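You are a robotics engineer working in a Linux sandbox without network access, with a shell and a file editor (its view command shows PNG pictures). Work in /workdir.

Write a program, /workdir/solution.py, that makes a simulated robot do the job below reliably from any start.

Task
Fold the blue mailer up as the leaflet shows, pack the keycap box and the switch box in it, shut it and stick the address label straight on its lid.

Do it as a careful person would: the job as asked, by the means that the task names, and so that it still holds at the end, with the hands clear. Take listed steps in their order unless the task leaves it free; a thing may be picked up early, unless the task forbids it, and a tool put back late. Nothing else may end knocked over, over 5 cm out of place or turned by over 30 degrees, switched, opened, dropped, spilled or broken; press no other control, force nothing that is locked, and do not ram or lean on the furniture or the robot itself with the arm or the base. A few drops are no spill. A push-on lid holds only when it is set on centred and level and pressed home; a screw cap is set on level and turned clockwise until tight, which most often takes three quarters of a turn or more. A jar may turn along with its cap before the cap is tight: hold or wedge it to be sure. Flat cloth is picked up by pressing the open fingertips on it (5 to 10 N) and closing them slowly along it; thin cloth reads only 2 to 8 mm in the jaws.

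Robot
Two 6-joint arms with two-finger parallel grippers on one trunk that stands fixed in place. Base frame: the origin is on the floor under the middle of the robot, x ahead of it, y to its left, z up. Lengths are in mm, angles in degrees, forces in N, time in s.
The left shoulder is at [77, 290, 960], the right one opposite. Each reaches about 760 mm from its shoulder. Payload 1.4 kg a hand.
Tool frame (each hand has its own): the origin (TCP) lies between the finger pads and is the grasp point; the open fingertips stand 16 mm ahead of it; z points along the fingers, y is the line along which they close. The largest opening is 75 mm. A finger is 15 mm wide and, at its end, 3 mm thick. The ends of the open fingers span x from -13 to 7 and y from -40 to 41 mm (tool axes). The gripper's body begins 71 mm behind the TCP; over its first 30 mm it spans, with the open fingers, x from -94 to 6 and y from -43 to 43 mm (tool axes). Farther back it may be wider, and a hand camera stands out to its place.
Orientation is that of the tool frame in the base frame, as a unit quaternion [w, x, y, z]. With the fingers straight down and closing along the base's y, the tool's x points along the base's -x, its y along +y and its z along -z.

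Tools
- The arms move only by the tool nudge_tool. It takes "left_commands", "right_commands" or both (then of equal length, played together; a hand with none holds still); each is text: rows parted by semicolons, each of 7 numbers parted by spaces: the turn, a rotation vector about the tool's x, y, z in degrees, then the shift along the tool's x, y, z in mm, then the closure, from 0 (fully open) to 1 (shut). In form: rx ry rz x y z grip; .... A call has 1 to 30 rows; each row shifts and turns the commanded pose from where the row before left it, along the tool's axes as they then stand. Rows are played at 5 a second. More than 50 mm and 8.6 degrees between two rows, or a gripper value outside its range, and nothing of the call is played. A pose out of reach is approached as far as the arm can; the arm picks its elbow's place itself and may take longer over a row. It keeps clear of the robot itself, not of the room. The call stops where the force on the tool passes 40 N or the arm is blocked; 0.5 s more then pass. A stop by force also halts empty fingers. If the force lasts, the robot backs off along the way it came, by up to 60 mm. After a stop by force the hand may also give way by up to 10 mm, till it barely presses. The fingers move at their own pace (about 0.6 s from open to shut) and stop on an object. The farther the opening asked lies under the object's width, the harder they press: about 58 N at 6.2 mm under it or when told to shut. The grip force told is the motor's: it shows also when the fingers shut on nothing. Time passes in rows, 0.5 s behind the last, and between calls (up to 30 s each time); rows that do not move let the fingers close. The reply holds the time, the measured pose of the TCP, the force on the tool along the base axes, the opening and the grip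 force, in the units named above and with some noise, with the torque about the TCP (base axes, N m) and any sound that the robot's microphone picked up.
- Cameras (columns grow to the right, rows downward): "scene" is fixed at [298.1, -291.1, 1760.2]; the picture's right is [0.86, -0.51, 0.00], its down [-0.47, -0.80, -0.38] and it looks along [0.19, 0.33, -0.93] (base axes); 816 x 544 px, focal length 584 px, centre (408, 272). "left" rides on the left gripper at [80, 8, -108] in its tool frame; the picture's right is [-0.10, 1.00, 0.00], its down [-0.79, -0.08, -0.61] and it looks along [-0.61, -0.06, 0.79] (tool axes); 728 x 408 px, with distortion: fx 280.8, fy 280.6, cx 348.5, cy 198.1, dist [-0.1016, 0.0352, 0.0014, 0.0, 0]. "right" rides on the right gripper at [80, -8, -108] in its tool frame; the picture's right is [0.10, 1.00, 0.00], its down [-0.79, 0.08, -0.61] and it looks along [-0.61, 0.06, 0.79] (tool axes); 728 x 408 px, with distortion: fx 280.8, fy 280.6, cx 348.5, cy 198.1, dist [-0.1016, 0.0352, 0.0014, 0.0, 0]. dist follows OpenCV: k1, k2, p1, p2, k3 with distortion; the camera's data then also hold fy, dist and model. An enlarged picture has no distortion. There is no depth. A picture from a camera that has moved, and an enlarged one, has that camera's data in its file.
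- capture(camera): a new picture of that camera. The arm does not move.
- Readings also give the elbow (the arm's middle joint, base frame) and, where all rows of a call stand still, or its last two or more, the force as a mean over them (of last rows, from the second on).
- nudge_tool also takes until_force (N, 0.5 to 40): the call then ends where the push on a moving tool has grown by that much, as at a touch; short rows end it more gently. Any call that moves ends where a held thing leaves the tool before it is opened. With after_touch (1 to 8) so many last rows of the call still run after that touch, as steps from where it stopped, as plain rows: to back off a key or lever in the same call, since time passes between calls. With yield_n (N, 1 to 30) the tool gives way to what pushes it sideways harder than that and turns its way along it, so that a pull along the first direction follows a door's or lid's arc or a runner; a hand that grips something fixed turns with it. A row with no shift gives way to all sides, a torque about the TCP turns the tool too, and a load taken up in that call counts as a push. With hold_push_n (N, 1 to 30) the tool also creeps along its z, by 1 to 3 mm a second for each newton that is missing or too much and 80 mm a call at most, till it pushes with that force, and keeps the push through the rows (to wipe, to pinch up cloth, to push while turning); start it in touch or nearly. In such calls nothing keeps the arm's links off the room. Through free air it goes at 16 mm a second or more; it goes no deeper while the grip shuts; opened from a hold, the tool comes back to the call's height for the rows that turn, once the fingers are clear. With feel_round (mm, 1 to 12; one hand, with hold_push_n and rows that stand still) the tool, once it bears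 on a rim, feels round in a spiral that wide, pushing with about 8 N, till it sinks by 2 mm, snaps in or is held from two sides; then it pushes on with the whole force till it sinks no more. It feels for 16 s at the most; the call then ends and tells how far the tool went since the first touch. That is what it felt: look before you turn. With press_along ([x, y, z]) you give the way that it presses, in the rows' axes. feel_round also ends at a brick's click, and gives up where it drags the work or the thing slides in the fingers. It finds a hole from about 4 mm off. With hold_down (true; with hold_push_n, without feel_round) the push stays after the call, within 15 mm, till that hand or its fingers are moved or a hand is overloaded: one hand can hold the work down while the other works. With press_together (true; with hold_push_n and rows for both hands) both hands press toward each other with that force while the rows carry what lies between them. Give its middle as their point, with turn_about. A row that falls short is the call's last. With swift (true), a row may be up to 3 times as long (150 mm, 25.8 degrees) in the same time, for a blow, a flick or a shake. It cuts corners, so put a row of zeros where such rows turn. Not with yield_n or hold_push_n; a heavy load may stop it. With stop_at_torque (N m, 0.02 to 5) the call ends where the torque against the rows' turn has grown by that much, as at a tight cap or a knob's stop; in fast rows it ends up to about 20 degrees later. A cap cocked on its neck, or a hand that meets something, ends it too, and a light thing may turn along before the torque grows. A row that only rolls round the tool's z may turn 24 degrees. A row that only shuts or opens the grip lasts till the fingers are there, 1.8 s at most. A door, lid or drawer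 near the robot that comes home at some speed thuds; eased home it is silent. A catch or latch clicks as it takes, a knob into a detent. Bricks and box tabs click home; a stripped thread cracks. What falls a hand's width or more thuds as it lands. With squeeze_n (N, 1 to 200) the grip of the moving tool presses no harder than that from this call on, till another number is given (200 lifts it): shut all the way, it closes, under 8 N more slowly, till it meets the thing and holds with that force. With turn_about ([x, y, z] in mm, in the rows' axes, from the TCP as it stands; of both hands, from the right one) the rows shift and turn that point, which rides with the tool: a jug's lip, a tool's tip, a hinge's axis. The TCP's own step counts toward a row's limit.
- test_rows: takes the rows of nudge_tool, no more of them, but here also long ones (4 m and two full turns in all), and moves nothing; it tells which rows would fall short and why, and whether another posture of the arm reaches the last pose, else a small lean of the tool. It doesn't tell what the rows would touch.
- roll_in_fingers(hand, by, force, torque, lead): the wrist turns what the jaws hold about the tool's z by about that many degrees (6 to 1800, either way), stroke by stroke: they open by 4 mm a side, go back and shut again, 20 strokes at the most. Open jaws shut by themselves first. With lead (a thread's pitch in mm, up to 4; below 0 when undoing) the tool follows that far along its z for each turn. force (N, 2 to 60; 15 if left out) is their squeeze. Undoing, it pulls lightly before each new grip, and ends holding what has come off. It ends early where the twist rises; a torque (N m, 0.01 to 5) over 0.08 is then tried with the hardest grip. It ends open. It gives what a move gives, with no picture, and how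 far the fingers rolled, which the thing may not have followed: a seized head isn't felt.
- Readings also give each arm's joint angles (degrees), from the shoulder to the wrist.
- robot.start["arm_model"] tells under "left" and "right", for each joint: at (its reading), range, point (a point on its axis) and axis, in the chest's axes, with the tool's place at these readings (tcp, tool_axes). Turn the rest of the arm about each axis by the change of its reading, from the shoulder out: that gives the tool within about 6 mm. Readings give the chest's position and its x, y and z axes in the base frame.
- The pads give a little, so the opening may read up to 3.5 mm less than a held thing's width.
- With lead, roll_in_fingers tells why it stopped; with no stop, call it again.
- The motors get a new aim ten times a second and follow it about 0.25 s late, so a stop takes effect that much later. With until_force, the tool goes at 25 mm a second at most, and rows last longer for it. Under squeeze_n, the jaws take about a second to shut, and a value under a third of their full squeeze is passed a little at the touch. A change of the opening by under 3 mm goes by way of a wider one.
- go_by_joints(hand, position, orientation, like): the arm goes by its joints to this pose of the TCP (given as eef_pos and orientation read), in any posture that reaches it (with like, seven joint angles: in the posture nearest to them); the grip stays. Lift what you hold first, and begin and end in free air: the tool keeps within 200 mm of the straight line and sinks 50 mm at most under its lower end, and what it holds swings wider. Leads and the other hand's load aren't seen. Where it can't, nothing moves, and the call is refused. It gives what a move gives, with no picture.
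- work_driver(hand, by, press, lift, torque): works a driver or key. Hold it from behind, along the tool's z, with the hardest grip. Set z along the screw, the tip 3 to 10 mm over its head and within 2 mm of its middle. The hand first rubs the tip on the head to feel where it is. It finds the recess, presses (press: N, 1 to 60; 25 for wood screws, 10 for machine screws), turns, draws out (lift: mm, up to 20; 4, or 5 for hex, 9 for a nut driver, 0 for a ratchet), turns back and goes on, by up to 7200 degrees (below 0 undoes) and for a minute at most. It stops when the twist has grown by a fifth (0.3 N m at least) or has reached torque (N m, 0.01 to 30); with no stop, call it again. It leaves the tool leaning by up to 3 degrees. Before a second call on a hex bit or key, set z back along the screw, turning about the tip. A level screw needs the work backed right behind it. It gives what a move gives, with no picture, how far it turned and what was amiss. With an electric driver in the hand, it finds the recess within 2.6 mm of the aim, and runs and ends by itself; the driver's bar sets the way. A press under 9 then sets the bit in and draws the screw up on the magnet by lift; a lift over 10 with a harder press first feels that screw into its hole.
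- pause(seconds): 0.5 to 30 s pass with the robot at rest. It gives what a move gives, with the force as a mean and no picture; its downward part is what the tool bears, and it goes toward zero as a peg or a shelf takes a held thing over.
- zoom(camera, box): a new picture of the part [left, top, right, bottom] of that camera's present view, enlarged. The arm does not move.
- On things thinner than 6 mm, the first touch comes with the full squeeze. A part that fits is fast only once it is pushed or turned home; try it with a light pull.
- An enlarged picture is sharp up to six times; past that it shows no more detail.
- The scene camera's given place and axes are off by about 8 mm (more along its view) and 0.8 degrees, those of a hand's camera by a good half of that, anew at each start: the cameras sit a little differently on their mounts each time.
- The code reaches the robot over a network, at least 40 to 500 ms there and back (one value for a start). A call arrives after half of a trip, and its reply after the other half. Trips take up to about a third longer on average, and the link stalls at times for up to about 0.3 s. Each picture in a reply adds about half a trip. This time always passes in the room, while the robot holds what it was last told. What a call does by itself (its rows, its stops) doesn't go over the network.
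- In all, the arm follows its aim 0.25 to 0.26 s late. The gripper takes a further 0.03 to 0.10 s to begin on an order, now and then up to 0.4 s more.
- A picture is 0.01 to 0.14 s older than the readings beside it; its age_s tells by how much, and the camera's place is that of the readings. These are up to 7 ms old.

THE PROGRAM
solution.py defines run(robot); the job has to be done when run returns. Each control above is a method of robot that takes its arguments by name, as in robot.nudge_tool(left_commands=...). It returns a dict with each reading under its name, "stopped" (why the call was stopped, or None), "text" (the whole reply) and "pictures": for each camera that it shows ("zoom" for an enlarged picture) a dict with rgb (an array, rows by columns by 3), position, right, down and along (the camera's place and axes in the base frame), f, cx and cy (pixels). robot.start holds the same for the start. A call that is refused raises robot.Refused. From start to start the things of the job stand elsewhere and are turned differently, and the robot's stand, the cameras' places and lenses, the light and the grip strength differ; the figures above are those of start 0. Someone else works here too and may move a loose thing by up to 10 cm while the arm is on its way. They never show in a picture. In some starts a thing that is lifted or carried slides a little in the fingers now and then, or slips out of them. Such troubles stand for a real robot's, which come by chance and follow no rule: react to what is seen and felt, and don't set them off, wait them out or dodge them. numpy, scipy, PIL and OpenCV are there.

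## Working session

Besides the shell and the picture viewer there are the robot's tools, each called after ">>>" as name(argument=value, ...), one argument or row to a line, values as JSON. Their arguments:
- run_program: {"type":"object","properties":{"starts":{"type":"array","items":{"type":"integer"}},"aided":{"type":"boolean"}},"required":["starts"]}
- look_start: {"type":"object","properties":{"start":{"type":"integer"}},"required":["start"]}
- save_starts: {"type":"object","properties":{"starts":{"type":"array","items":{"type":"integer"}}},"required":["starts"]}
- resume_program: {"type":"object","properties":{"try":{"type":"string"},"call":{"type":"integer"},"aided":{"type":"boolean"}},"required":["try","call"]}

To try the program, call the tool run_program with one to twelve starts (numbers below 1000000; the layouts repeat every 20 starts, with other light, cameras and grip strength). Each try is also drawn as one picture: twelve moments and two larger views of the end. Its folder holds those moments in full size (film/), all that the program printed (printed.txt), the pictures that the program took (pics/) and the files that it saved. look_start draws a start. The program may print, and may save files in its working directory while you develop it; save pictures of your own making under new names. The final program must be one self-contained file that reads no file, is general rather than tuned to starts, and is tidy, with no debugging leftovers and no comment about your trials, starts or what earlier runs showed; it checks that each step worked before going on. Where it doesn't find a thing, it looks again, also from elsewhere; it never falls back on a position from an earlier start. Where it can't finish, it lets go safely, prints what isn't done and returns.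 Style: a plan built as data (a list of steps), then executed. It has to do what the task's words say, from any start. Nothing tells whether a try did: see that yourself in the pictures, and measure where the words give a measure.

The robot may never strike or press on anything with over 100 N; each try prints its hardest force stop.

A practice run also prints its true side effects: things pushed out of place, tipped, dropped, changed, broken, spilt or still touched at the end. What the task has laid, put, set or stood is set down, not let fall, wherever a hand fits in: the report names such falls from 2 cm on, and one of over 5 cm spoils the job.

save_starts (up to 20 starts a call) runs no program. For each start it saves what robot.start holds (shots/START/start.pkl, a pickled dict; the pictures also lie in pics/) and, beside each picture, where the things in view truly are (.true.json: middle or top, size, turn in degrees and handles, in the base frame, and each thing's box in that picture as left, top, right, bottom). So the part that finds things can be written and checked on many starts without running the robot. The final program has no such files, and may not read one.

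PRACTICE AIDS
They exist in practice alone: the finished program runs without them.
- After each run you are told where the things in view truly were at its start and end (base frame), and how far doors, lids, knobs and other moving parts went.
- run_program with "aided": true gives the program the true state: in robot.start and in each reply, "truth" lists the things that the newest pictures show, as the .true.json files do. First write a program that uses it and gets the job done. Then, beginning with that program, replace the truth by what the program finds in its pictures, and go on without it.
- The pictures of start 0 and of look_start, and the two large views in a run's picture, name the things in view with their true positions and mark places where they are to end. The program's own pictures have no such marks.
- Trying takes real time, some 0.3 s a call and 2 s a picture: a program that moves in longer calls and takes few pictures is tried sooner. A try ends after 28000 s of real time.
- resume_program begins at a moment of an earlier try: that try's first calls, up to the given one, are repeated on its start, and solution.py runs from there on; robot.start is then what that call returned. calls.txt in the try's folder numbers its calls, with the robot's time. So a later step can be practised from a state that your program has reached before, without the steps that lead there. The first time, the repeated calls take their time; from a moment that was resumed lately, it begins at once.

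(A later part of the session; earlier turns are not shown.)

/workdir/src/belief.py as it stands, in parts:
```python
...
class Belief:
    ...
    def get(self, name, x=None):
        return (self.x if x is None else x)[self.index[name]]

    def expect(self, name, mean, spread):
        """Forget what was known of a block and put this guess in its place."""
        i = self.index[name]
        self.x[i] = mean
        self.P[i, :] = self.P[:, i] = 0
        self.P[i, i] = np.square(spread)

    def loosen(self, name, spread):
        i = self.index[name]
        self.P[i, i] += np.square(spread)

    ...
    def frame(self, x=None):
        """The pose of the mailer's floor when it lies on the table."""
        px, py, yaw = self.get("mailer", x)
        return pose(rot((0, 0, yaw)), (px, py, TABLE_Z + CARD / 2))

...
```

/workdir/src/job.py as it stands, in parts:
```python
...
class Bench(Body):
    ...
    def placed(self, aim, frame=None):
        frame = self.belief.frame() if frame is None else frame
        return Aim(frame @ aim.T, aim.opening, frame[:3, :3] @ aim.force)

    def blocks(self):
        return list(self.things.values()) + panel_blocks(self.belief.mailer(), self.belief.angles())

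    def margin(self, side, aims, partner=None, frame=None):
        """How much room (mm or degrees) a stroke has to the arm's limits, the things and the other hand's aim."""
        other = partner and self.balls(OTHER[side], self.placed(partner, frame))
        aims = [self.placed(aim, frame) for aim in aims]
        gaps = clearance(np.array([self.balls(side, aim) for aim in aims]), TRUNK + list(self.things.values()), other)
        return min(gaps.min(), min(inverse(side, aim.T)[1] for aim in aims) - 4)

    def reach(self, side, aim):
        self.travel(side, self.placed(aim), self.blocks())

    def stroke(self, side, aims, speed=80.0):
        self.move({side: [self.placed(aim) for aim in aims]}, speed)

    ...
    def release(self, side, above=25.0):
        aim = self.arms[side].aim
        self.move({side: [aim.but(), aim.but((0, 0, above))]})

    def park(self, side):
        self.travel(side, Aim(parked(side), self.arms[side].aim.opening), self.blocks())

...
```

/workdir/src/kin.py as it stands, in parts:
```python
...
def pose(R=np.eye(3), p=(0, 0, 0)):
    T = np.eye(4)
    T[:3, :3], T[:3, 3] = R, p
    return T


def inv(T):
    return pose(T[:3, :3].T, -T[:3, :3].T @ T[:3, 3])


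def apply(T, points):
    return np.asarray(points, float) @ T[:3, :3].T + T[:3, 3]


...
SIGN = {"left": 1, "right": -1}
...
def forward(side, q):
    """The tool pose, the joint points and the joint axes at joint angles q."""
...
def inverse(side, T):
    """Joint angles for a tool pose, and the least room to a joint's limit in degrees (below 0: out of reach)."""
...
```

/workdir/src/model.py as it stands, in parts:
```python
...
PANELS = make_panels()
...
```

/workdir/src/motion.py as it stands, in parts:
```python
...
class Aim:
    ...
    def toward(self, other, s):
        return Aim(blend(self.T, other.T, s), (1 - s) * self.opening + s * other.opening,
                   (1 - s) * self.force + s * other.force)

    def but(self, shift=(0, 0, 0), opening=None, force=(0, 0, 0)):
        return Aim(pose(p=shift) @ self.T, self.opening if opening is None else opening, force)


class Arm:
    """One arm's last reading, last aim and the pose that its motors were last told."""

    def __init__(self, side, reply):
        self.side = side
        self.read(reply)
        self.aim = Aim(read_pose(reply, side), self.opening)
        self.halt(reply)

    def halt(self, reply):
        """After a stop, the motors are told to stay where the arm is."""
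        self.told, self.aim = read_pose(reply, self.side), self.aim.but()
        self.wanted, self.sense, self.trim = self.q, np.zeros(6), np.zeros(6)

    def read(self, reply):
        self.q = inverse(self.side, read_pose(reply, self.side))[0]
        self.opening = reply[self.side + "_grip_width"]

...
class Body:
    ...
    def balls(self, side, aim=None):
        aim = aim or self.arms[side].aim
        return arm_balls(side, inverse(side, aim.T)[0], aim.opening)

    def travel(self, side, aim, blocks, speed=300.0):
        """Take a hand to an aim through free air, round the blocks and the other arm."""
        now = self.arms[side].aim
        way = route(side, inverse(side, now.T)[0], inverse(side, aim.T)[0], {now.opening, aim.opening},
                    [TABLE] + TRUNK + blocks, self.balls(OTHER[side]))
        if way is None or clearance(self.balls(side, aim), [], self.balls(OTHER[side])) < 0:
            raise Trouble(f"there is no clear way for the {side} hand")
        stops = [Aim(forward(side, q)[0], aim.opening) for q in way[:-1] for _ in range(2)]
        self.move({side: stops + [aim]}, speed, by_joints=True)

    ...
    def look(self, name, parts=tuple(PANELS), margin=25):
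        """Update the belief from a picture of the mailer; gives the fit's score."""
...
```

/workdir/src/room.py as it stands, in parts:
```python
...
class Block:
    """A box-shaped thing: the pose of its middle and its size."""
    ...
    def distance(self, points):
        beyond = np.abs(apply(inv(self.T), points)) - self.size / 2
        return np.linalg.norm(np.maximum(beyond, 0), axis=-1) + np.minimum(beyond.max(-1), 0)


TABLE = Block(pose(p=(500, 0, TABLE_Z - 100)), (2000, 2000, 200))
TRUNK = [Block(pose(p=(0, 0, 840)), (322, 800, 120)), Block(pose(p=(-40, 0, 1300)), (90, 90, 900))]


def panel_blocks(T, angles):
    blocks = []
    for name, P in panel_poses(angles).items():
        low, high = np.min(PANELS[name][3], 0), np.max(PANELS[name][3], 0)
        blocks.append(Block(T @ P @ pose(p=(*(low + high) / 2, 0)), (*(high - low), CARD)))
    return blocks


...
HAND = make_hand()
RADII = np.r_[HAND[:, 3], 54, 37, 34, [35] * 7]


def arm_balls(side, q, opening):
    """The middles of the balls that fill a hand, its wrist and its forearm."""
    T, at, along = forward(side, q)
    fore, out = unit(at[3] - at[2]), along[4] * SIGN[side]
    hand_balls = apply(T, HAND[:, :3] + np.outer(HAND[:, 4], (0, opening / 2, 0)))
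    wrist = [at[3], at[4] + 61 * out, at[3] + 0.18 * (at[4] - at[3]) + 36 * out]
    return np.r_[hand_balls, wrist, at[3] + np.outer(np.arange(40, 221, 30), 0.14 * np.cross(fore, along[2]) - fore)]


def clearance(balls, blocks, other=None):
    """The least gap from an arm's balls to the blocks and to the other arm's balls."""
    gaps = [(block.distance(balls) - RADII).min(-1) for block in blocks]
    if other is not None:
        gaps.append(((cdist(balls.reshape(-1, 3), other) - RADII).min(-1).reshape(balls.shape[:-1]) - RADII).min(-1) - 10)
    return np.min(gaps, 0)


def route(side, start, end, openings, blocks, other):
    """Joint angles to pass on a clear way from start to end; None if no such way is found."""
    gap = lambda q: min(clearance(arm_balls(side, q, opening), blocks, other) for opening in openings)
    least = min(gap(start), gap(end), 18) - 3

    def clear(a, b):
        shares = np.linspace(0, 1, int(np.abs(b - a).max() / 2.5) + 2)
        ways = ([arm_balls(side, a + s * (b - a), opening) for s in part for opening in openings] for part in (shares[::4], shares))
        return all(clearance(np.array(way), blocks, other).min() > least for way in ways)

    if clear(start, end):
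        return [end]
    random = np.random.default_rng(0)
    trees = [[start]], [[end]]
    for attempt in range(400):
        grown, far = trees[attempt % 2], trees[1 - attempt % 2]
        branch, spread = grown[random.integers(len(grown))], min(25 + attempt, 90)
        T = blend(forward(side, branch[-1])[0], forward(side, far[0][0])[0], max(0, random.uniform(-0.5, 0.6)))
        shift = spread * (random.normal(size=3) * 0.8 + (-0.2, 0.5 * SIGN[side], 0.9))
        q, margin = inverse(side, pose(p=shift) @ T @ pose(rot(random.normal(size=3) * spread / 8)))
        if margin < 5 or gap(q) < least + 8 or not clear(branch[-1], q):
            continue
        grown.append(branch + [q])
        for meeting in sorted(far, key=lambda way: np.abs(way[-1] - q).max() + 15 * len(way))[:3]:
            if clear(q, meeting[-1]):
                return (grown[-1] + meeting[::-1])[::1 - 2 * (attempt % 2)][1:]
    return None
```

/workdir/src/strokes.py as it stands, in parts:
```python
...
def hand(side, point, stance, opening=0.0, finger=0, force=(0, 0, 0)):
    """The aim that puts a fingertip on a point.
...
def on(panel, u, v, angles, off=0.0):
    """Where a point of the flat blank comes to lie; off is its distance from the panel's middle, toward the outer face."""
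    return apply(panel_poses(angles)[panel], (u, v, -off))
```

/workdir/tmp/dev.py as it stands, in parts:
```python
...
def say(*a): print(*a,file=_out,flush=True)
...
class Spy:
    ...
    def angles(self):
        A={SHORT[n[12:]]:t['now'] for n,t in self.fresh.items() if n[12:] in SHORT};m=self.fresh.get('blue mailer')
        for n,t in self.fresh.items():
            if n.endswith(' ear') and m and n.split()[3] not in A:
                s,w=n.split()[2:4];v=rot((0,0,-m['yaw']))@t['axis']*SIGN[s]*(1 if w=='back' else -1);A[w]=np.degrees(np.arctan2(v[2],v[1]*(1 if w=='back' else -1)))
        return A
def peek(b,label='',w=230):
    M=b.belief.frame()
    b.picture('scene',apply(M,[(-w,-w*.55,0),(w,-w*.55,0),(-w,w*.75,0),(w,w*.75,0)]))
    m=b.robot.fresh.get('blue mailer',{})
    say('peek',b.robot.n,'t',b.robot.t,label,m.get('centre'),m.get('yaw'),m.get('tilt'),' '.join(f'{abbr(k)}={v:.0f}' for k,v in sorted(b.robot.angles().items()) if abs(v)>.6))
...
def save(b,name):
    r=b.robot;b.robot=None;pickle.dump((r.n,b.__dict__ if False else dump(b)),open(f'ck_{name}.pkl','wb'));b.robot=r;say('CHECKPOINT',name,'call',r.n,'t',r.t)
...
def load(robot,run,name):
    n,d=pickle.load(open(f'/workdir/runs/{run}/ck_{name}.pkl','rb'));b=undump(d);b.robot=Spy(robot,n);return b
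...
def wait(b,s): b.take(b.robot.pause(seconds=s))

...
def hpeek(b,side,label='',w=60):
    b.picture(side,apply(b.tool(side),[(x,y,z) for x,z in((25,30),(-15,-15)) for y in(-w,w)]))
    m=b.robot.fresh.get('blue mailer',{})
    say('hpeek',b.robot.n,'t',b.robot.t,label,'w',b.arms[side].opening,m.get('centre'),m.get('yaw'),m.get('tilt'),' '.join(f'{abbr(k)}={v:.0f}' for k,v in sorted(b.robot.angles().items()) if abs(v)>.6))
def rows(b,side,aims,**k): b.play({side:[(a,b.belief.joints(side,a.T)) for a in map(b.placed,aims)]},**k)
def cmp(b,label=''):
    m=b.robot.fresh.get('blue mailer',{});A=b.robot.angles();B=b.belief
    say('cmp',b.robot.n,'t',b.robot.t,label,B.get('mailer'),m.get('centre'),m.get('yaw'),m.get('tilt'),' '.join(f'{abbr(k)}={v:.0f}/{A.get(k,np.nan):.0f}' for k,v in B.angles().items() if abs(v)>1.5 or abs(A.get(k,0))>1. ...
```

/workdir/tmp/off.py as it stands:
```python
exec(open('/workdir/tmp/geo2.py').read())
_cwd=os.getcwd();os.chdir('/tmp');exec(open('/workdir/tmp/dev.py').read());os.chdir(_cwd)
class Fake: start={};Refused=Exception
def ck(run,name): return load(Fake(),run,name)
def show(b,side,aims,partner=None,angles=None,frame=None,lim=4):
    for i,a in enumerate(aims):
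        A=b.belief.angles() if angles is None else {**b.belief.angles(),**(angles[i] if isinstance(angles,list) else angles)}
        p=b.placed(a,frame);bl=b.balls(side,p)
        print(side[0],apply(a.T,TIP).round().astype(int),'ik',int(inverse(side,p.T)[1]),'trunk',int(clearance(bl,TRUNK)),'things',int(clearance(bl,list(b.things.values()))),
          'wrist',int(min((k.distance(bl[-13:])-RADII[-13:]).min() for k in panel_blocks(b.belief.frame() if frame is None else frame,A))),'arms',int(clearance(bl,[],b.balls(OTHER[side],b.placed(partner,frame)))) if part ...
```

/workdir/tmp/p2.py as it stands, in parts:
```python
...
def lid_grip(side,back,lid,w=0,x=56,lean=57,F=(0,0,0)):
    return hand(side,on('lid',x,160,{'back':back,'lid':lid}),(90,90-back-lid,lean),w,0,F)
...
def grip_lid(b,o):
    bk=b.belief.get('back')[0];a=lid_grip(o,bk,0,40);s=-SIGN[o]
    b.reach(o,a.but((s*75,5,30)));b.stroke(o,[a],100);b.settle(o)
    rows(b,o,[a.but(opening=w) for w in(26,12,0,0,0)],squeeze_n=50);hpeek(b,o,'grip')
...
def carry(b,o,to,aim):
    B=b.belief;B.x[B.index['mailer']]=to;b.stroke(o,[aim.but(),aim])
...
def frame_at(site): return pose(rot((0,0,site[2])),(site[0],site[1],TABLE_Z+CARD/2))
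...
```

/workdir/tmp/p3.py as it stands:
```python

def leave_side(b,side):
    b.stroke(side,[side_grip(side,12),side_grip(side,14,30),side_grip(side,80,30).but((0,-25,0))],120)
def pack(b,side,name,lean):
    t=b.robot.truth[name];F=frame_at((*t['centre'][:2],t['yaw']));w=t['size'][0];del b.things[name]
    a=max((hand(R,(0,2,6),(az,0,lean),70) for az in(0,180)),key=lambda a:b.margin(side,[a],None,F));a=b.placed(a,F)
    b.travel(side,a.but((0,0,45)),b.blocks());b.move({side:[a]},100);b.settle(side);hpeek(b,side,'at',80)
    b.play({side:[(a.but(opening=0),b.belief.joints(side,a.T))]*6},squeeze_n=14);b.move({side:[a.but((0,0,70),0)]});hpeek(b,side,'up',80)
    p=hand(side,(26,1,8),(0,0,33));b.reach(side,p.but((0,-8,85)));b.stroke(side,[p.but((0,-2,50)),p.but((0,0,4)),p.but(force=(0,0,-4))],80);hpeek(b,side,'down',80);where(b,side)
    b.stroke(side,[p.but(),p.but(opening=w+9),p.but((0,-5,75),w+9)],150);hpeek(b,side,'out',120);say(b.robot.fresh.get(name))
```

View /workdir/start0/pics/000_scene.png

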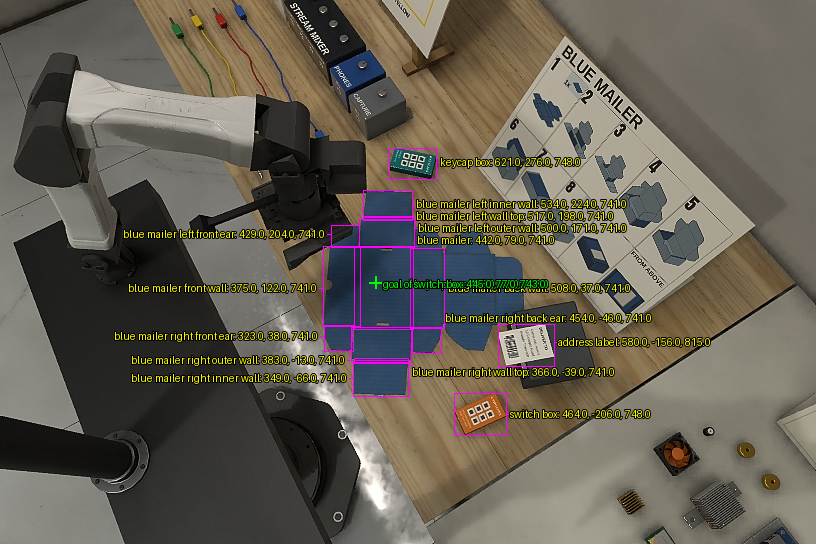

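```bash
cd /workdir && cat > tmp/p4.py <<'E'

UP={'back':90}
def wing_aims(side,lean=62):
    way=((102,-14),(102,2),(97,19),(85,30),(70,32),(56,27),(48,18))
    return [hand(side,on('lid',x,158,UP,-d),(90,0,lean),48,-1) for x,d in way]
def wing_grip(side,w=0,lean=62,F=(0,0,0)): return hand(side,on('lid',46,158,UP,2),(90,0,lean),w,1,F)
def fold_wing(b,side):
    A=wing_aims(side);s=-SIGN[side]
    b.reach(side,A[0].but((s*35,0,10)));b.stroke(side,A[:3],70);hpeek(b,side,'half');b.stroke(side,A[3:],70);hpeek(b,side,'round')
    a=wing_grip(side,8).but(opening=0)
    rows(b,side,[A[-1].toward(a,k) for k in(.2,.4,.6,.8,1,1,1)],squeeze_n=20);hpeek(b,side,'pinched');b.belief.expect(side+' wing',95,5)
def leave_wing(b,side):
    a=wing_grip(side,36).but((0,5,0));b.stroke(side,[a,a.but((-SIGN[side]*50,0,15))],120);hpeek(b,side,'left wing',100)
def corner(side,lid,tuck,r=37,x=15,lean=25):
    A={'back':90,'lid':lid,'tuck':tuck};p,q=on('tuck',x,204.7+r,A,1.5),on('lid',x,204.7-r,A,1.5)
    return hand(side,q,(90,90-lid-tuck/2,lean),np.linalg.norm(p-q),1),A
def tuck_aims(side,x=15,lean=25):
    an=[{'back':90,'tuck':a} for a in(-22,15,45,75,100,113)]
    return [hand(side,on('tuck',x,204.7+37,A,2.5),(90,10+A['tuck']/5,lean),56,-1) for A in an],[{**A,'tuck':max(0,A['tuck'])} for A in an]
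def on_lid(side,lid,tilt,w,F=0,x=15,lean=25): return hand(side,on('lid',x,204.7-37,{'back':90,'lid':lid},1.5),(90,tilt,lean),w,1,(0,0,-F))
E
cat > tmp/t.py <<'E'
exec(open('/workdir/tmp/off.py').read())
for f in 'p1 p2 p3 p4'.split(): exec(open(f'/workdir/tmp/{f}.py').read())
b=ck('069_start10','p');print(b.belief.get('mailer'),{k:round(v) for k,v in b.belief.angles().items()})
show(b,R,wing_aims(R),lid_grip(L,90,0),[{'right wing':a} for a in(0,8,40,70,95,120,145)])
show(b,L,wing_aims(L),wing_grip(R,8),[{'left wing':a} for a in(0,8,40,70,95,120,145)])
A,an=tuck_aims(L);W={'left wing':95,'right wing':95}
show(b,L,A,wing_grip(R,8),[{**a,**W} for a in an])
for l,t in((0,113),(20,120),(45,120),(70,120)):
    a,an=corner(L,l,t);show(b,L,[a],None,{**an,**W});print(a.opening)
for l,t,w in((70,-20,45),(72,0,55),(90,10,70)): show(b,L,[on_lid(L,l,t,w)],None,{'lid':l,'tuck':100,**W})
E
cat tmp/lib.py | head -5; python3 tmp/t.py
```

```text
import pickle,sys,glob,os,time
for _f in open('/workdir/src/ORDER').read().split():
    exec(compile(open(f'/workdir/src/{_f}').read(),f'/workdir/src/{_f}','exec'))
np.set_printoptions(suppress=True,linewidth=200,precision=1)
def overlay(view,T,angles,name=None,k=1):
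[385.7 102.4 -89.8] {'front': 82, 'back': 91, 'lid': 1, 'tuck': 7, 'left front ear': 90, 'left back ear': 90, 'left wing': 0, 'left outer': 90, 'left top': 80, 'left inner': 100, 'right front ear': 90, 'right back ear': 90, 'right wing': 0, 'right outer': 91, 'right top': 80, 'right inner': 100}
r [102  89 108] ik 32 trunk 247 things 0 wrist 77 arms 143 
r [102  72 108] ik 32 trunk 237 things 0 wrist 74 arms 142 RW:-0.2f1d28
r [ 97  56 108] ik 33 trunk 220 things 0 wrist 80 arms 139 RW:0.2f1d10
r [ 85  45 108] ik 35 trunk 209 things 0 wrist 84 arms 127 RW:0.7f1d10
r [ 70  43 108] ik 36 trunk 205 things 0 wrist 69 arms 111 RW:-0.6f1d10
r [ 56  48 108] ik 37 trunk 208 things 1 wrist 55 arms 98 RW:-2.0f1d10
r [ 48  57 108] ik 37 trunk 216 things 1 wrist 49 arms 90 RW:-1.6f1d10
l [-102   89  108] ik 15 trunk 265 things 275 wrist 77 arms 133 
l [-102   72  108] ik 14 trunk 249 things 276 wrist 74 arms 133 LW:-0.2f-1d28
l [-97  56 108] ik 15 trunk 232 things 272 wrist 80 arms 128 LW:0.1f-1d10
l [-85  45 108] ik 19 trunk 221 things 261 wrist 84 arms 117 LW:0.4f-1d10
l [-70  43 108] ik 24 trunk 219 things 246 wrist 69 arms 102 LW:-0.5f-1d10
l [-56  48 108] ik 26 trunk 224 things 232 wrist 55 arms 89 LW:-1.6f-1d10
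l [-48  57 108] ik 26 trunk 233 things 223 wrist 49 arms 80 LW:-1.4f-1d10
l [-15  95 185] ik 6 trunk 271 things 213 wrist 100 arms 46 
l [-15  71 184] ik -2 trunk 265 things 212 wrist 101 arms 47 tuck:-0.0f-1d10
l [-15  53 173] ik -5 trunk 248 things 206 wrist 109 arms 38 tuck:-0.4f-1d10
l [-15  41 154] ik -8 trunk 236 things 194 wrist 101 arms 29 tuck:-0.7f-1d10
l [-15  38 136] ik -14 trunk 234 things 177 wrist 84 arms 17 tuck:-0.4f-1d10
l [-15  39 127] ik -20 trunk 226 things 169 wrist 77 arms 11 tuck:-0.6f-1d10
l [-15  34 129] ik -19 trunk 229 things 172 wrist 75 arms  lid:-0.7f1d10 tuck:-0.9f-1d10
43.344994379293816
l [-15  12 118] ik 29 trunk 205 things 185 wrist 74 arms  lid:-0.7f1d10 tuck:-0.6f-1d10
39.598076211353295
l [-15 -10  95] ik 47 trunk 145 things 188 wrist 74 arms  lid:-0.7f1d10 tuck:-0.6f-1d10
39.59807621135333
l [-15 -21  66] ik 19 trunk 54 things 194 wrist 74 arms  lid:-0.7f1d10 tuck:-0.6f-1d10
39.598076211353295
l [-15 -27  71] ik 36 trunk 112 things 184 wrist 83 arms  lid:-0.6f1d10 tuck:-0.8f-1d10
l [-15 -34  77] ik 55 trunk 140 things 173 wrist 96 arms  lid:-0.7f1d10
l [-15 -44  64] ik 47 trunk 133 things 159 wrist 111 arms  lid:-1.4f1d10
```

```bash
cd /workdir && cat >> tmp/p4.py <<'E'
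def wing_grip(side,w=0,lean=62,F=(0,0,0),lid=0): return hand(side,on('lid',46,158,{'back':90,'lid':lid},2),(90,-lid,lean),w,1,F)
def tuck_aims(side,x=15,lean=25,lid=20):
    an=[{'back':90,'lid':lid,'tuck':a} for a in(-22,15,45,75,100,113)]
    return [hand(side,on('tuck',x,204.7+37,A,2.5),(90,10-lid+A['tuck']/5,lean),56,-1) for A in an],[{**A,'tuck':max(0,A['tuck'])} for A in an]
E
cat > tmp/e30.py <<'E'

def run(robot):
    b=load(robot,'069_start10','p');B=b.belief
    B.loosen('mailer',(8,8,3));b.look('scene');cmp(b)
    b.robot.truth['keycap box']=dict(centre=[533,189,748],yaw=-105,size=[46,86,17]);b.things['keycap box']=None
    pack(b,L,'keycap box',35);b.park(L);B.loosen('mailer',(8,8,3));b.look('scene');cmp(b);save(b,'k')
    grip_lid(b,L);carry(b,L,(378,122,-90),lid_grip(L,90,0));fold_wing(b,R)
    a=lid_grip(L,90,0,40);b.stroke(L,[a,a.but((-75,0,30),40)],150);fold_wing(b,L);wait(b,3);leave_wing(b,L);peek(b,'',130);save(b,'w')
    b.stroke(R,[wing_grip(R,8,lid=20).but(opening=0)]);B.expect('lid',20,2)
    A=tuck_aims(L)[0];b.reach(L,A[0].but((0,0,40)));b.stroke(L,A,80);peek(b,'round',130)
    b.stroke(L,[corner(L,20,113)[0]],60);peek(b,'pinch',130);leave_wing(b,R);peek(b,'',130);save(b,'c')
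    for l in(35,50,60,70): b.stroke(L,[corner(L,l,120)[0]],60);peek(b,l,130)
    b.stroke(L,[on_lid(L,l,t,w) for l,t,w in((71,-20,45),(74,0,55))],60);peek(b,'open',130)
    b.stroke(L,[on_lid(L,90,10,70),on_lid(L,92,10,70,6)],60);wait(b,5);peek(b,'home',130);say(b.heard)
    b.release(L,60);wait(b,3);b.park(L);peek(b,'free',130);save(b,'s')
E
./mk tmp/p1.py tmp/p2.py tmp/p3.py tmp/p4.py tmp/e30.py
```

```text
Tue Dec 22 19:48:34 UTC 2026
```

>>> resume_program(
  try="069_start10",
  call=382,
  aided=true,
)

```text
start 10: the program ran to its end; ended at 816 s after 68 calls; force stops 0; side effects: none; picture: runs/070_start10/film.png
truly, at the start (base frame, mm): blue mailer middle [302.0, 50.0, 741.0], turned -88.0 degrees; keycap box middle [575.0, 260.0, 748.0], turned -105.0 degrees; blue mailer inside top [306.0, 50.0, 743.0], turned -88.0 degrees; switch box middle [386.0, -183.0, 748.0], turned -41.0 degrees; address label middle [466.0, -133.0, 815.0], turned -86.0 degrees; blue mailer left back ear middle [377.0, 151.0, 741.0], turned to 0.0 degrees (shut 90.0, open 0.0); blue mailer left wall top middle [298.0, 191.0, 741.0], turned to -0.0 degrees (shut 90.0, open 0.0); blue mailer left outer wall middle [299.0, 159.0, 741.0], turned to -0.0 degrees (shut 90.0, open 0.0); blue mailer left inner wall middle [297.0, 222.0, 741.0], turned to -0.0 degrees (shut 90.0, open 0.0); blue mailer right inner wall middle [307.0, -121.0, 741.0], turned to -0.0 degrees (shut 90.0, open 0.0); blue mailer right wall top middle [306.0, -90.0, 741.0], turned to -0.0 degrees (shut 90.0, open 0.0); label feeder middle [509.0, -130.0, 777.0], turned -86.0 degrees; blue mailer left lid wing middle [456.0, 145.0, 741.0], turned to 0.0 degrees (shut 90.0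, open 0.0); blue mailer right outer wall middle [305.0, -59.0, 741.0], turned to -0.0 degrees (shut 90.0, open 0.0); blue mailer right back ear middle [383.0, -46.0, 741.0], turned to 0.0 degrees (shut 90.0, open 0.0); blue mailer left front ear middle [222.0, 147.0, 741.0], turned to -0.0 degrees (shut 90.0, open 0.0)
truly, at the end (base frame, mm): blue mailer middle [299.0, -27.0, 741.0], turned -61.0 degrees; keycap box middle [379.0, 125.0, 748.0], turned -93.0 degrees; blue mailer inside top [302.0, -25.0, 743.0], turned -61.0 degrees; switch box middle [320.0, -44.0, 751.0], turned -59.0 degrees; address label middle [466.0, -133.0, 815.0], turned -86.0 degrees; blue mailer lid middle [341.0, -3.0, 847.0], turned to 1.2 degrees (shut 90.0, open 0.0); blue mailer tuck flap middle [332.0, -8.0, 919.0], turned to 20.1 degrees (shut 90.0, open 0.0); blue mailer right lid wing middle [385.0, -82.0, 848.0], turned to 0.1 degrees (shut 90.0, open 0.0); blue mailer back wall middle [342.0, -2.0, 770.0], turned to 90.4 degrees (shut 90.0, open 0.0); blue mailer left lid wing middle [297.0, 75.0, 848.0], turned to 1.2 degrees (shut 90.0, open 0.0); blue mailer right wall top middle [336.0, -94.0, 799.0], turned to 81.3 degrees (shut 90.0, open 0.0); blue mailer right inner wall middle [334.0, -91.0, 772.0], turned to 97.9 degrees (shut 90.0, open 0.0); blue mailer left wall top middle [261.0, 40.0, 799.0], turned to 79.3 degrees (shut 90.0, open 0.0); blue mailer left inner wall middle [263.0, 37.0, 772.0], turned to 99.8 degrees (shut 90.0, open 0.0); blue mailer left outer wall middle [259.0, 43.0, 770.0], turned to 89.6 degrees (shut 90.0, open 0.0); blue mailer right front ear middle [308.0, -110.0, 771.0], turned to 89.7 degrees (shut 90.0, open 0.0)
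truly, parts that move: blue mailer left back ear turns from 90 (shut) to 0 (open) degrees: 0 at the start, 0 to 89.4 on the way, 89.4 at the end; blue mailer left wall top turns from 90 (shut) to 0 (open) degrees: -0 at the start, -0 to 80.6 on the way, 79.3 at the end; blue mailer left outer wall turns from 90 (shut) to 0 (open) degrees: -0 at the start, -0 to 90.3 on the way, 89.6 at the end; blue mailer left inner wall turns from 90 (shut) to 0 (open) degrees: -0 at the start, -0 to 100.1 on the way, 99.8 at the end; blue mailer right inner wall turns from 90 (shut) to 0 (open) degrees: -0 at the start, -0 to 98.2 on the way, 97.9 at the end; blue mailer right wall top turns from 90 (shut) to 0 (open) degrees: -0 at the start, -0 to 82.1 on the way, 81.3 at the end; blue mailer left lid wing turns from 90 (shut) to 0 (open) degrees: 0 at the start, -1.3 to 4.3 on the way, 1.2 at the end; blue mailer right outer wall turns from 90 (shut) to 0 (open) degrees: -0 at the start, -0 to 89.6 on the way, 89.6 at the end
```

```bash
cd /workdir && ./last 12
```

```text
runs/070_start10
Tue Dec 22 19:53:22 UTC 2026
cmp 383 t 0  [382.2 100.2 -92.1] [375.0, 99.0, 741.0] -92.0 0 front=82/82 back=91/nan tuck=7/7 LFE=90/89 LBE=90/nan LO=90/90 LT=80/79 LI=100/100 RFE=90/nan RBE=90/nan RO=91/nan RT=80/nan RI=100/nan
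hpeek 389 t 706.6 at w 70.0 [375.0, 97.0, 741.0] -93.0 0 back=89 front=82 LFE=89 LI=100 LO=90 LT=79 LW=-1 RI=98 tuck=7
hpeek 392 t 710.6 up w 45.1 [375.0, 97.0, 741.0] -93.0 0 back=89 front=82 LFE=89 LI=100 LO=90 LT=79 LW=-1 RT=81 tuck=7
hpeek 395 t 716.1 down w 45.0 [322.0, -7.0, 741.0] -57.0 0 back=90 front=82 LFE=89 LI=100 LO=90 LT=79 LW=2 lid=2 RI=98 RO=90 tuck=11
   left  aim [-26.   1.   8.] is [-29.8  -3.3   4. ] lag [ 0.2  1.4  0.5  1.6 -0.4 -0. ] F [0.9 0.4 5.9] w 45.0
hpeek 397 t 719.3 out w 55.1 [321.0, -9.0, 741.0] -57.0 0 back=90 front=82 LFE=89 LI=100 LO=90 LT=79 LW=2 lid=1 RBE=89 RT=81 tuck=11
{'name': 'keycap box', 'centre': [379.0, 125.0, 748.0], 'size': [46.0, 86.0, 17.0], 'yaw': -93.0, 'tilt': 0, 'foot_top_z': [740.0, 757.0]}
cmp 399 t 722.3  [382.2 100.2 -92.1] [321.0, -9.0, 741.0] -57.0 0 front=82/82 back=91/nan tuck=7/11 LFE=90/nan LBE=90/nan LO=90/90 LT=80/79 LI=100/nan RFE=90/90 RBE=90/nan RO=91/90 RT=80/81 RI=100/nan
CHECKPOINT k call 399 t 722.3
hpeek 404 t 732.9 grip w 0.0 [321.0, -9.0, 741.0] -57.0 0 back=90 front=82 LFE=89 LI=100 LO=90 LT=79 LW=2 lid=1 RI=98 RO=90 RT=81 tuck=11
hpeek 408 t 739.8 half w 48.9 [307.0, -13.0, 741.0] -62.0 0 back=90 front=82 LI=100 LT=79 LW=1 lid=2 RFE=90 RI=98 RO=90 RT=81 tuck=11
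hpeek 410 t 742.8 round w 48.9 [304.0, -14.0, 741.0] -63.0 0 back=90 front=82 LFE=89 LI=100 LO=90 LT=79 LW=1 lid=2 RI=98 RO=90 RT=81 tuck=11
hpeek 412 t 746.1 pinched w 13.1 [304.0, -14.0, 741.0] -63.0 0 back=90 front=82 LFE=89 LI=100 LO=90 LT=79 LW=1 lid=2 RI=98 RO=90 RT=81 tuck=11
hpeek 416 t 753.6 half w 48.0 [304.0, -14.0, 741.0] -63.0 0 back=90 front=82 LFE=89 LI=100 LO=90 LT=79 LW=1 lid=2 RI=98 RO=90 RT=81 tuck=11
hpeek 418 t 756.5 round w 48.0 [304.0, -14.0, 741.0] -63.0 0 back=90 front=82 LFE=89 LI=100 LO=90 LT=79 LW=1 lid=2 RI=98 RO=90 RT=81 tuck=11
hpeek 420 t 759.3 pinched w 19.5 [304.0, -14.0, 741.0] -63.0 0 back=90 front=82 LFE=89 LI=100 LO=90 LT=79 LW=1 lid=2 RI=98 RO=90 RT=81 tuck=11
hpeek 423 t 765.8 left wing w 35.8 [304.0, -14.0, 741.0] -63.0 0 back=90 front=82 LFE=89 LI=100 LO=90 LT=79 LW=1 lid=2 RI=98 RO=90 RT=81 tuck=11
peek 424 t 765.8  [304.0, -14.0, 741.0] -63.0 0 back=90 LI=100 LO=90 LT=79 LW=1 lid=2 RI=98 RO=90 RT=81 tuck=11
CHECKPOINT w call 424 t 765.8
peek 428 t 774.6 round [298.0, -10.0, 741.0] -64.0 0 back=90 LI=100 LO=90 LT=79 LW=1 lid=3 RI=98 RO=90 RT=81 tuck=24
peek 430 t 776.2 pinch [298.0, -10.0, 741.0] -64.0 0 back=90 LI=100 LO=90 LT=79 LW=1 lid=3 RI=98 RO=90 RT=81 tuck=24
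hpeek 432 t 779.0 left wing w 35.9 [298.0, -10.0, 741.0] -64.0 0 back=90 front=82 LI=100 LO=90 LT=79 LW=1 lid=1 RFE=90 RI=98 RO=90 RT=81 tuck=20
peek 433 t 779.0  [298.0, -10.0, 741.0] -64.0 0 back=90 LI=100 LO=90 LT=79 LW=1 lid=1 RI=98 RO=90 RT=81 tuck=20
CHECKPOINT c call 433 t 779.0
peek 435 t 782.9 35 [298.0, -10.0, 741.0] -64.0 0 back=90 LI=100 LO=90 LT=79 LW=1 lid=1 RI=98 RO=90 RT=81 tuck=20
peek 437 t 786.0 50 [298.0, -10.0, 741.0] -64.0 0 back=90 LI=100 LO=90 LT=79 LW=1 lid=1 RI=98 RO=90 RT=81 tuck=20
peek 439 t 788.9 60 [298.0, -12.0, 741.0] -64.0 0 back=90 LI=100 LO=90 LT=79 LW=4 lid=5 RI=98 RO=90 RT=81 tuck=20
peek 441 t 791.9 70 [298.0, -25.0, 742.0] -69.0 0 back=90 LI=100 LO=90 LT=79 LW=4 lid=7 RI=98 RO=90 RT=81 tuck=20
peek 443 t 797.6 open [299.0, -27.0, 741.0] -61.0 0 back=90 LI=100 LO=90 LT=79 LW=1 lid=1 RI=98 RO=90 RT=81 tuck=20
peek 446 t 806.2 home [299.0, -27.0, 741.0] -61.0 0 back=90 front=82 LFE=89 LI=100 LO=90 LT=79 LW=1 lid=1 RI=98 RT=81 tuck=20

peek 450 t 815.2 free [299.0, -27.0, 741.0] -61.0 0 back=90 LI=100 LO=90 LT=79 LW=1 lid=1 RI=98 RO=90 RT=81 tuck=20
CHECKPOINT s call 450 t 815.2
```

View /workdir/tmp/a.png

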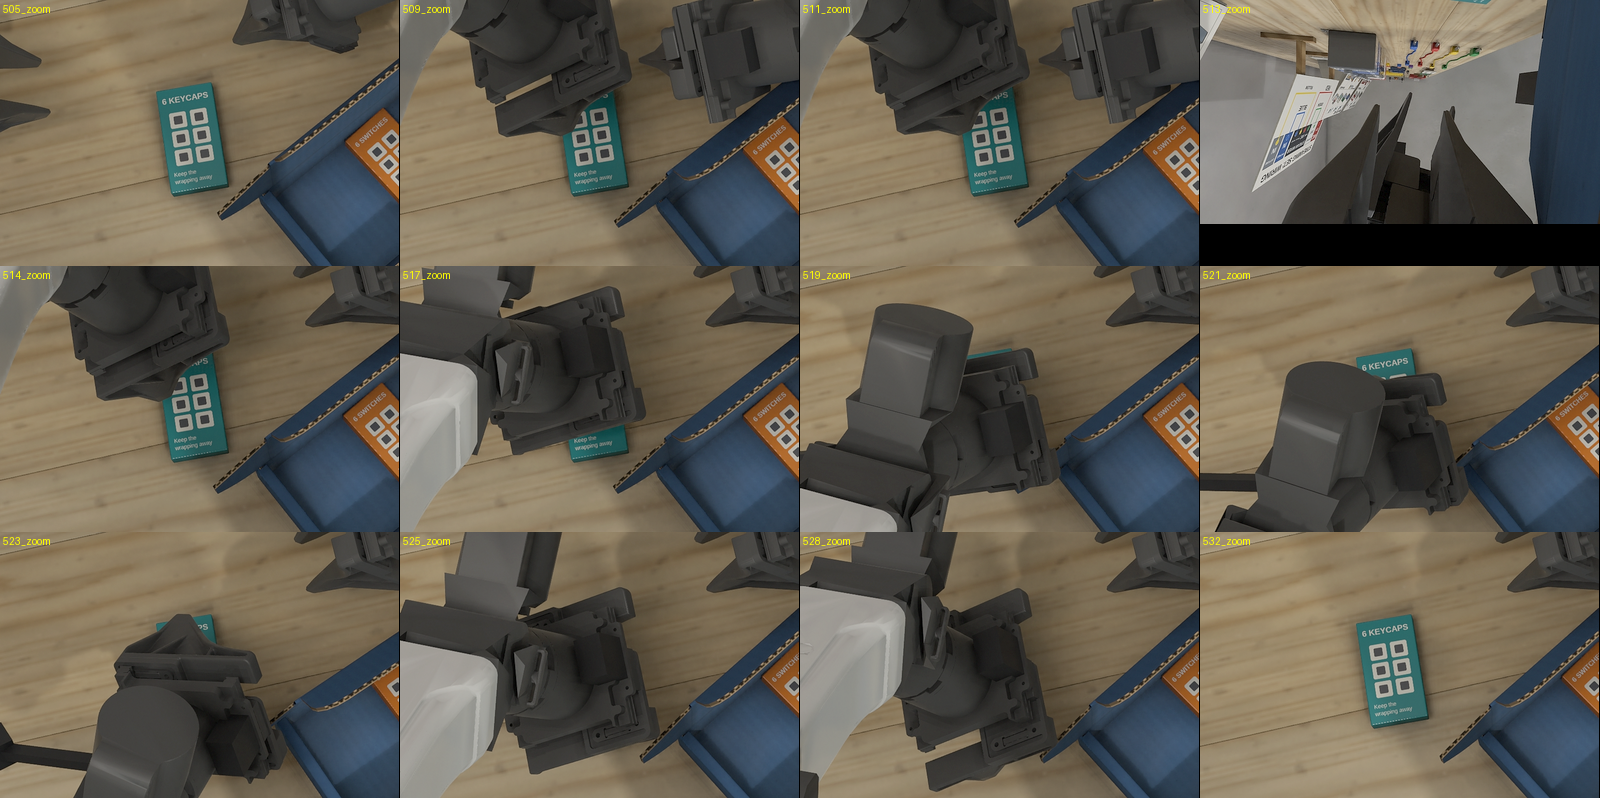

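```bash
cd /workdir && cat > tmp/t.py <<'E'
exec(open('/workdir/tmp/off.py').read())
for f in 'p1 p2 p3 p4'.split(): exec(open(f'/workdir/tmp/{f}.py').read())
b=ck('070_start10','k');F=frame_at((533,189,-105))
a=max((hand(R,(0,2,6),(az,0,35),70) for az in(0,180)),key=lambda a:b.margin(L,[a],None,F));a=b.placed(a,F).but((0,0,70),0)
p=b.placed(hand(L,(26,1,8),(0,0,33)).but((0,-8,85)))
G=inv(a.T)@F@pose(p=(0,0,77));q0=inverse(L,a.T)[0]
way=route(L,q0,inverse(L,p.T)[0],{0},[TABLE]+TRUNK+b.blocks(),b.balls(R));print(len(way))
C=np.array([(x,y,z) for x in np.linspace(-23,23,5) for y in np.linspace(-43,43,9) for z in(-8,8)])
for q in way:
    for s in np.linspace(0,1,9):
        P=apply(forward(L,q0+s*(q-q0))[0]@G,C);print(P.mean(0),min((round(k.distance(P).min()),n) for n,k in zip(PANELS,panel_blocks(b.belief.frame(),b.belief.angles()))))
    q0=q
E
python3 tmp/t.py; grep -n "" runs/070_start10/calls.txt | sed -n 392,396p | cut -c1-250
```

```text
4
[533.  189.  818.4] (49, 'left wing')
[528.3 190.5 822.3] (45, 'left wing')
[523.5 192.1 826. ] (40, 'left wing')
[518.6 193.7 829.6] (35, 'left wing')
[513.7 195.4 833.1] (30, 'left wing')
[508.7 197.  836.6] (25, 'left wing')
[503.6 198.8 839.9] (20, 'left wing')
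[498.6 200.5 843.2] (15, 'left wing')
[493.4 202.3 846.4] (10, 'left wing')
[493.4 202.3 846.4] (10, 'left wing')
[491.4 203.1 850.6] (8, 'left wing')
[489.4 203.8 854.8] (6, 'left wing')
[487.3 204.6 859. ] (4, 'left wing')
[485.2 205.3 863.2] (2, 'left wing')
[483.  206.1 867.3] (-1, 'left wing')
[480.7 206.8 871.4] (0, 'left wing')
[478.5 207.6 875.5] (-1, 'left wing')
[476.1 208.3 879.6] (1, 'left wing')
[476.1 208.3 879.6] (1, 'left wing')
[462.4 199.7 881.3] (0, 'left wing')
[448.7 192.1 883.2] (0, 'left wing')
[435.1 185.3 885.2] (0, 'left wing')
[421.5 179.3 887.4] (-1, 'left wing')
[408.1 174.2 889.7] (0, 'left wing')
[394.9 170.  892.1] (0, 'lid')
[381.9 166.5 894.6] (5, 'lid')
[369.3 163.9 897.3] (17, 'tuck')
[369.3 163.9 897.3] (17, 'tuck')
[371.1 158.7 889. ] (15, 'lid')
[372.5 153.7 880.9] (14, 'left wing')
[373.6 148.8 872.9] (13, 'left wing')
[374.3 144.  865. ] (12, 'lid')
[374.8 139.4 857.4] (12, 'lid')
[374.9 135.  849.9] (12, 'lid')
[374.7 130.7 842.6] (12, 'lid')
[374.2 126.5 835.5] (13, 'lid')
392:392 711.0 s zoom
393:393 713.9 s nudge_tool
394:394 716.1 s nudge_tool
395:395 716.5 s zoom
396:396 719.3 s nudge_tool
```

```bash
cd /workdir && python3 - <<'E'
import re
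s=open('src/room.py').read()
s=s.replace('''        return np.linalg.norm(np.maximum(beyond, 0), axis=-1) + np.minimum(beyond.max(-1), 0)
''','''        return np.linalg.norm(np.maximum(beyond, 0), axis=-1) + np.minimum(beyond.max(-1), 0)

    def balls(self):
        """Balls that cover a flat block."""
        x, y = self.size[:2] / 2 - 7
        return np.array([(*apply(self.T, (u, v, 0)), 13.0) for u in np.linspace(-x, x, 3) for v in np.linspace(-y, y, 5)])
''')
s=s.replace('''RADII = np.r_[HAND[:, 3], 54, 37, 34, [35] * 7]
''','''NO_LOAD = np.zeros((0, 4))
''')
s=s.replace('''def arm_balls(side, q, opening):
    """The middles of the balls that fill a hand, its wrist and its forearm."""''','''def arm_balls(side, q, opening, load=NO_LOAD):
    """The balls (x, y, z, radius) that fill a hand, its load, its wrist and its forearm."""''')
s=s.replace('''    return np.r_[hand_balls, wrist, at[3] + np.outer(np.arange(40, 221, 30), 0.14 * np.cross(fore, along[2]) - fore)]
''','''    forearm = at[3] + np.outer(np.arange(40, 221, 30), 0.14 * np.cross(fore, along[2]) - fore)
    return np.c_[np.r_[apply(T, load[:, :3]), hand_balls, wrist, forearm], np.r_[load[:, 3], HAND[:, 3], 54, 37, 34, [35] * 7]]
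''')
s=s.replace('''    gaps = [(block.distance(balls) - RADII).min(-1) for block in blocks]
    if other is not None:
        gaps.append(((cdist(balls.reshape(-1, 3), other) - RADII).min(-1).reshape(balls.shape[:-1]) - RADII).min(-1) - 10)
''','''    middles, radii = balls[..., :3], balls[..., 3]
    gaps = [(block.distance(middles) - radii).min(-1) for block in blocks]
    if other is not None:
        gaps.append(((cdist(middles.reshape(-1, 3), other[:, :3]) - other[:, 3]).min(-1).reshape(radii.shape) - radii).min(-1) - 10)
''')
s=s.replace('def route(side, start, end, openings, blocks, other):','def route(side, start, end, openings, load, blocks, other):')
s=s.replace('arm_balls(side, q, opening), blocks','arm_balls(side, q, opening, load), blocks').replace('arm_balls(side, a + s * (b - a), opening) for','arm_balls(side, a + s * (b - a), opening, load) for')
open('src/room.py','w').write(s)
s=open('src/motion.py').read()
s=s.replace('''were last told."""

    def __init__(self, side, reply):''','''were last told."""

    load = NO_LOAD

    def __init__(self, side, reply):''')
s=s.replace('inverse(side, aim.T)[0], aim.opening)','inverse(side, aim.T)[0], aim.opening, self.arms[side].load)').replace('{now.opening, aim.opening},\n                    [','{now.opening, aim.opening},\n                    self.arms[side].load, [')
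open('src/motion.py','w').write(s)
s=open('tmp/off.py').read().replace('k.distance(bl[-13:])-RADII[-13:]','k.distance(bl[-13:,:3])-bl[-13:,3]');open('tmp/off.py','w').write(s)
s=open('tmp/p3.py').read().replace("squeeze_n=14);","squeeze_n=14);b.arms[side].load=Block(inv(a.T)@F@pose(p=(0,0,7)),t['size']).balls();").replace("hpeek(b,side,'out',120);","b.arms[side].load=NO_LOAD;hpeek(b,side,'out',120);");open('tmp/p3.py','w').write(s)
E
./mk tmp/p1.py tmp/p2.py tmp/p3.py tmp/p4.py tmp/e30.py
```

```text
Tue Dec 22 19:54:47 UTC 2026
```

>>> resume_program(
  try="069_start10",
  call=382,
  aided=true,
)

```text
start 10: the program ran to its end; ended at 819 s after 68 calls; force stops 0; side effects: none; picture: runs/071_start10/film.png
truly, at the start (base frame, mm): blue mailer middle [302.0, 50.0, 741.0], turned -88.0 degrees; keycap box middle [575.0, 260.0, 748.0], turned -105.0 degrees; blue mailer inside top [306.0, 50.0, 743.0], turned -88.0 degrees; switch box middle [386.0, -183.0, 748.0], turned -41.0 degrees; address label middle [466.0, -133.0, 815.0], turned -86.0 degrees; blue mailer left back ear middle [377.0, 151.0, 741.0], turned to 0.0 degrees (shut 90.0, open 0.0); blue mailer left wall top middle [298.0, 191.0, 741.0], turned to -0.0 degrees (shut 90.0, open 0.0); blue mailer left outer wall middle [299.0, 159.0, 741.0], turned to -0.0 degrees (shut 90.0, open 0.0); blue mailer left inner wall middle [297.0, 222.0, 741.0], turned to -0.0 degrees (shut 90.0, open 0.0); blue mailer right inner wall middle [307.0, -121.0, 741.0], turned to -0.0 degrees (shut 90.0, open 0.0); blue mailer right wall top middle [306.0, -90.0, 741.0], turned to -0.0 degrees (shut 90.0, open 0.0); label feeder middle [509.0, -130.0, 777.0], turned -86.0 degrees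; blue mailer left lid wing middle [456.0, 145.0, 741.0], turned to 0.0 degrees (shut 90.0, open 0.0); blue mailer right outer wall middle [305.0, -59.0, 741.0], turned to -0.0 degrees (shut 90.0, open 0.0); blue mailer right back ear middle [383.0, -46.0, 741.0], turned to 0.0 degrees (shut 90.0, open 0.0); blue mailer left front ear middle [222.0, 147.0, 741.0], turned to -0.0 degrees (shut 90.0, open 0.0)
truly, at the end (base frame, mm): blue mailer middle [382.0, 120.0, 741.0], turned -90.0 degrees; keycap box middle [384.0, 154.0, 751.0], turned -87.0 degrees; blue mailer inside top [386.0, 120.0, 743.0], turned -90.0 degrees; switch box middle [389.0, 91.0, 751.0], turned -86.0 degrees; address label middle [466.0, -133.0, 815.0], turned -86.0 degrees; blue mailer right wall top middle [382.0, 43.0, 799.0], turned to 81.2 degrees (shut 90.0, open 0.0); blue mailer right back ear middle [410.0, 43.0, 768.0], turned to 89.4 degrees (shut 90.0, open 0.0); blue mailer right outer wall middle [382.0, 40.0, 770.0], turned to 89.6 degrees (shut 90.0, open 0.0); blue mailer right lid wing middle [383.0, 56.0, 776.0], turned to 103.3 degrees (shut 90.0, open 0.0); blue mailer right inner wall middle [382.0, 47.0, 772.0], turned to 98.0 degrees (shut 90.0, open 0.0); blue mailer right front ear middle [350.0, 44.0, 771.0], turned to 89.8 degrees (shut 90.0, open 0.0); blue mailer lid middle [383.0, 120.0, 796.0], turned to 91.4 degrees (shut 90.0, open 0.0); blue mailer back wall middle [432.0, 120.0, 770.0], turned to 91.3 degrees (shut 90.0, open 0.0); blue mailer tuck flap middle [334.0, 121.0, 769.0], turned to 88.0 degrees (shut 90.0, open 0.0); blue mailer front wall middle [328.0, 121.0, 769.0], turned to 82.2 degrees (shut 90.0, open 0.0); label feeder middle [509.0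, -130.0, 777.0], turned -86.0 degrees
truly, parts that move: blue mailer left back ear turns from 90 (shut) to 0 (open) degrees: 0 at the start, 0 to 0 on the way, 0 at the end; blue mailer left wall top turns from 90 (shut) to 0 (open) degrees: -0 at the start, -0 to 79.5 on the way, 79.4 at the end; blue mailer left outer wall turns from 90 (shut) to 0 (open) degrees: -0 at the start, -0 to 89.6 on the way, 89.6 at the end; blue mailer left inner wall turns from 90 (shut) to 0 (open) degrees: -0 at the start, -0 to 99.8 on the way, 99.8 at the end; blue mailer right inner wall turns from 90 (shut) to 0 (open) degrees: -0 at the start, -0 to 98 on the way, 98 at the end; blue mailer right wall top turns from 90 (shut) to 0 (open) degrees: -0 at the start, -0 to 81.3 on the way, 81.2 at the end; blue mailer left lid wing turns from 90 (shut) to 0 (open) degrees: 0 at the start, -1.3 to 172 on the way, 98.7 at the end; blue mailer right outer wall turns from 90 (shut) to 0 (open) degrees: -0 at the start, -0 to 89.6 on the way, 89.6 at the end
```

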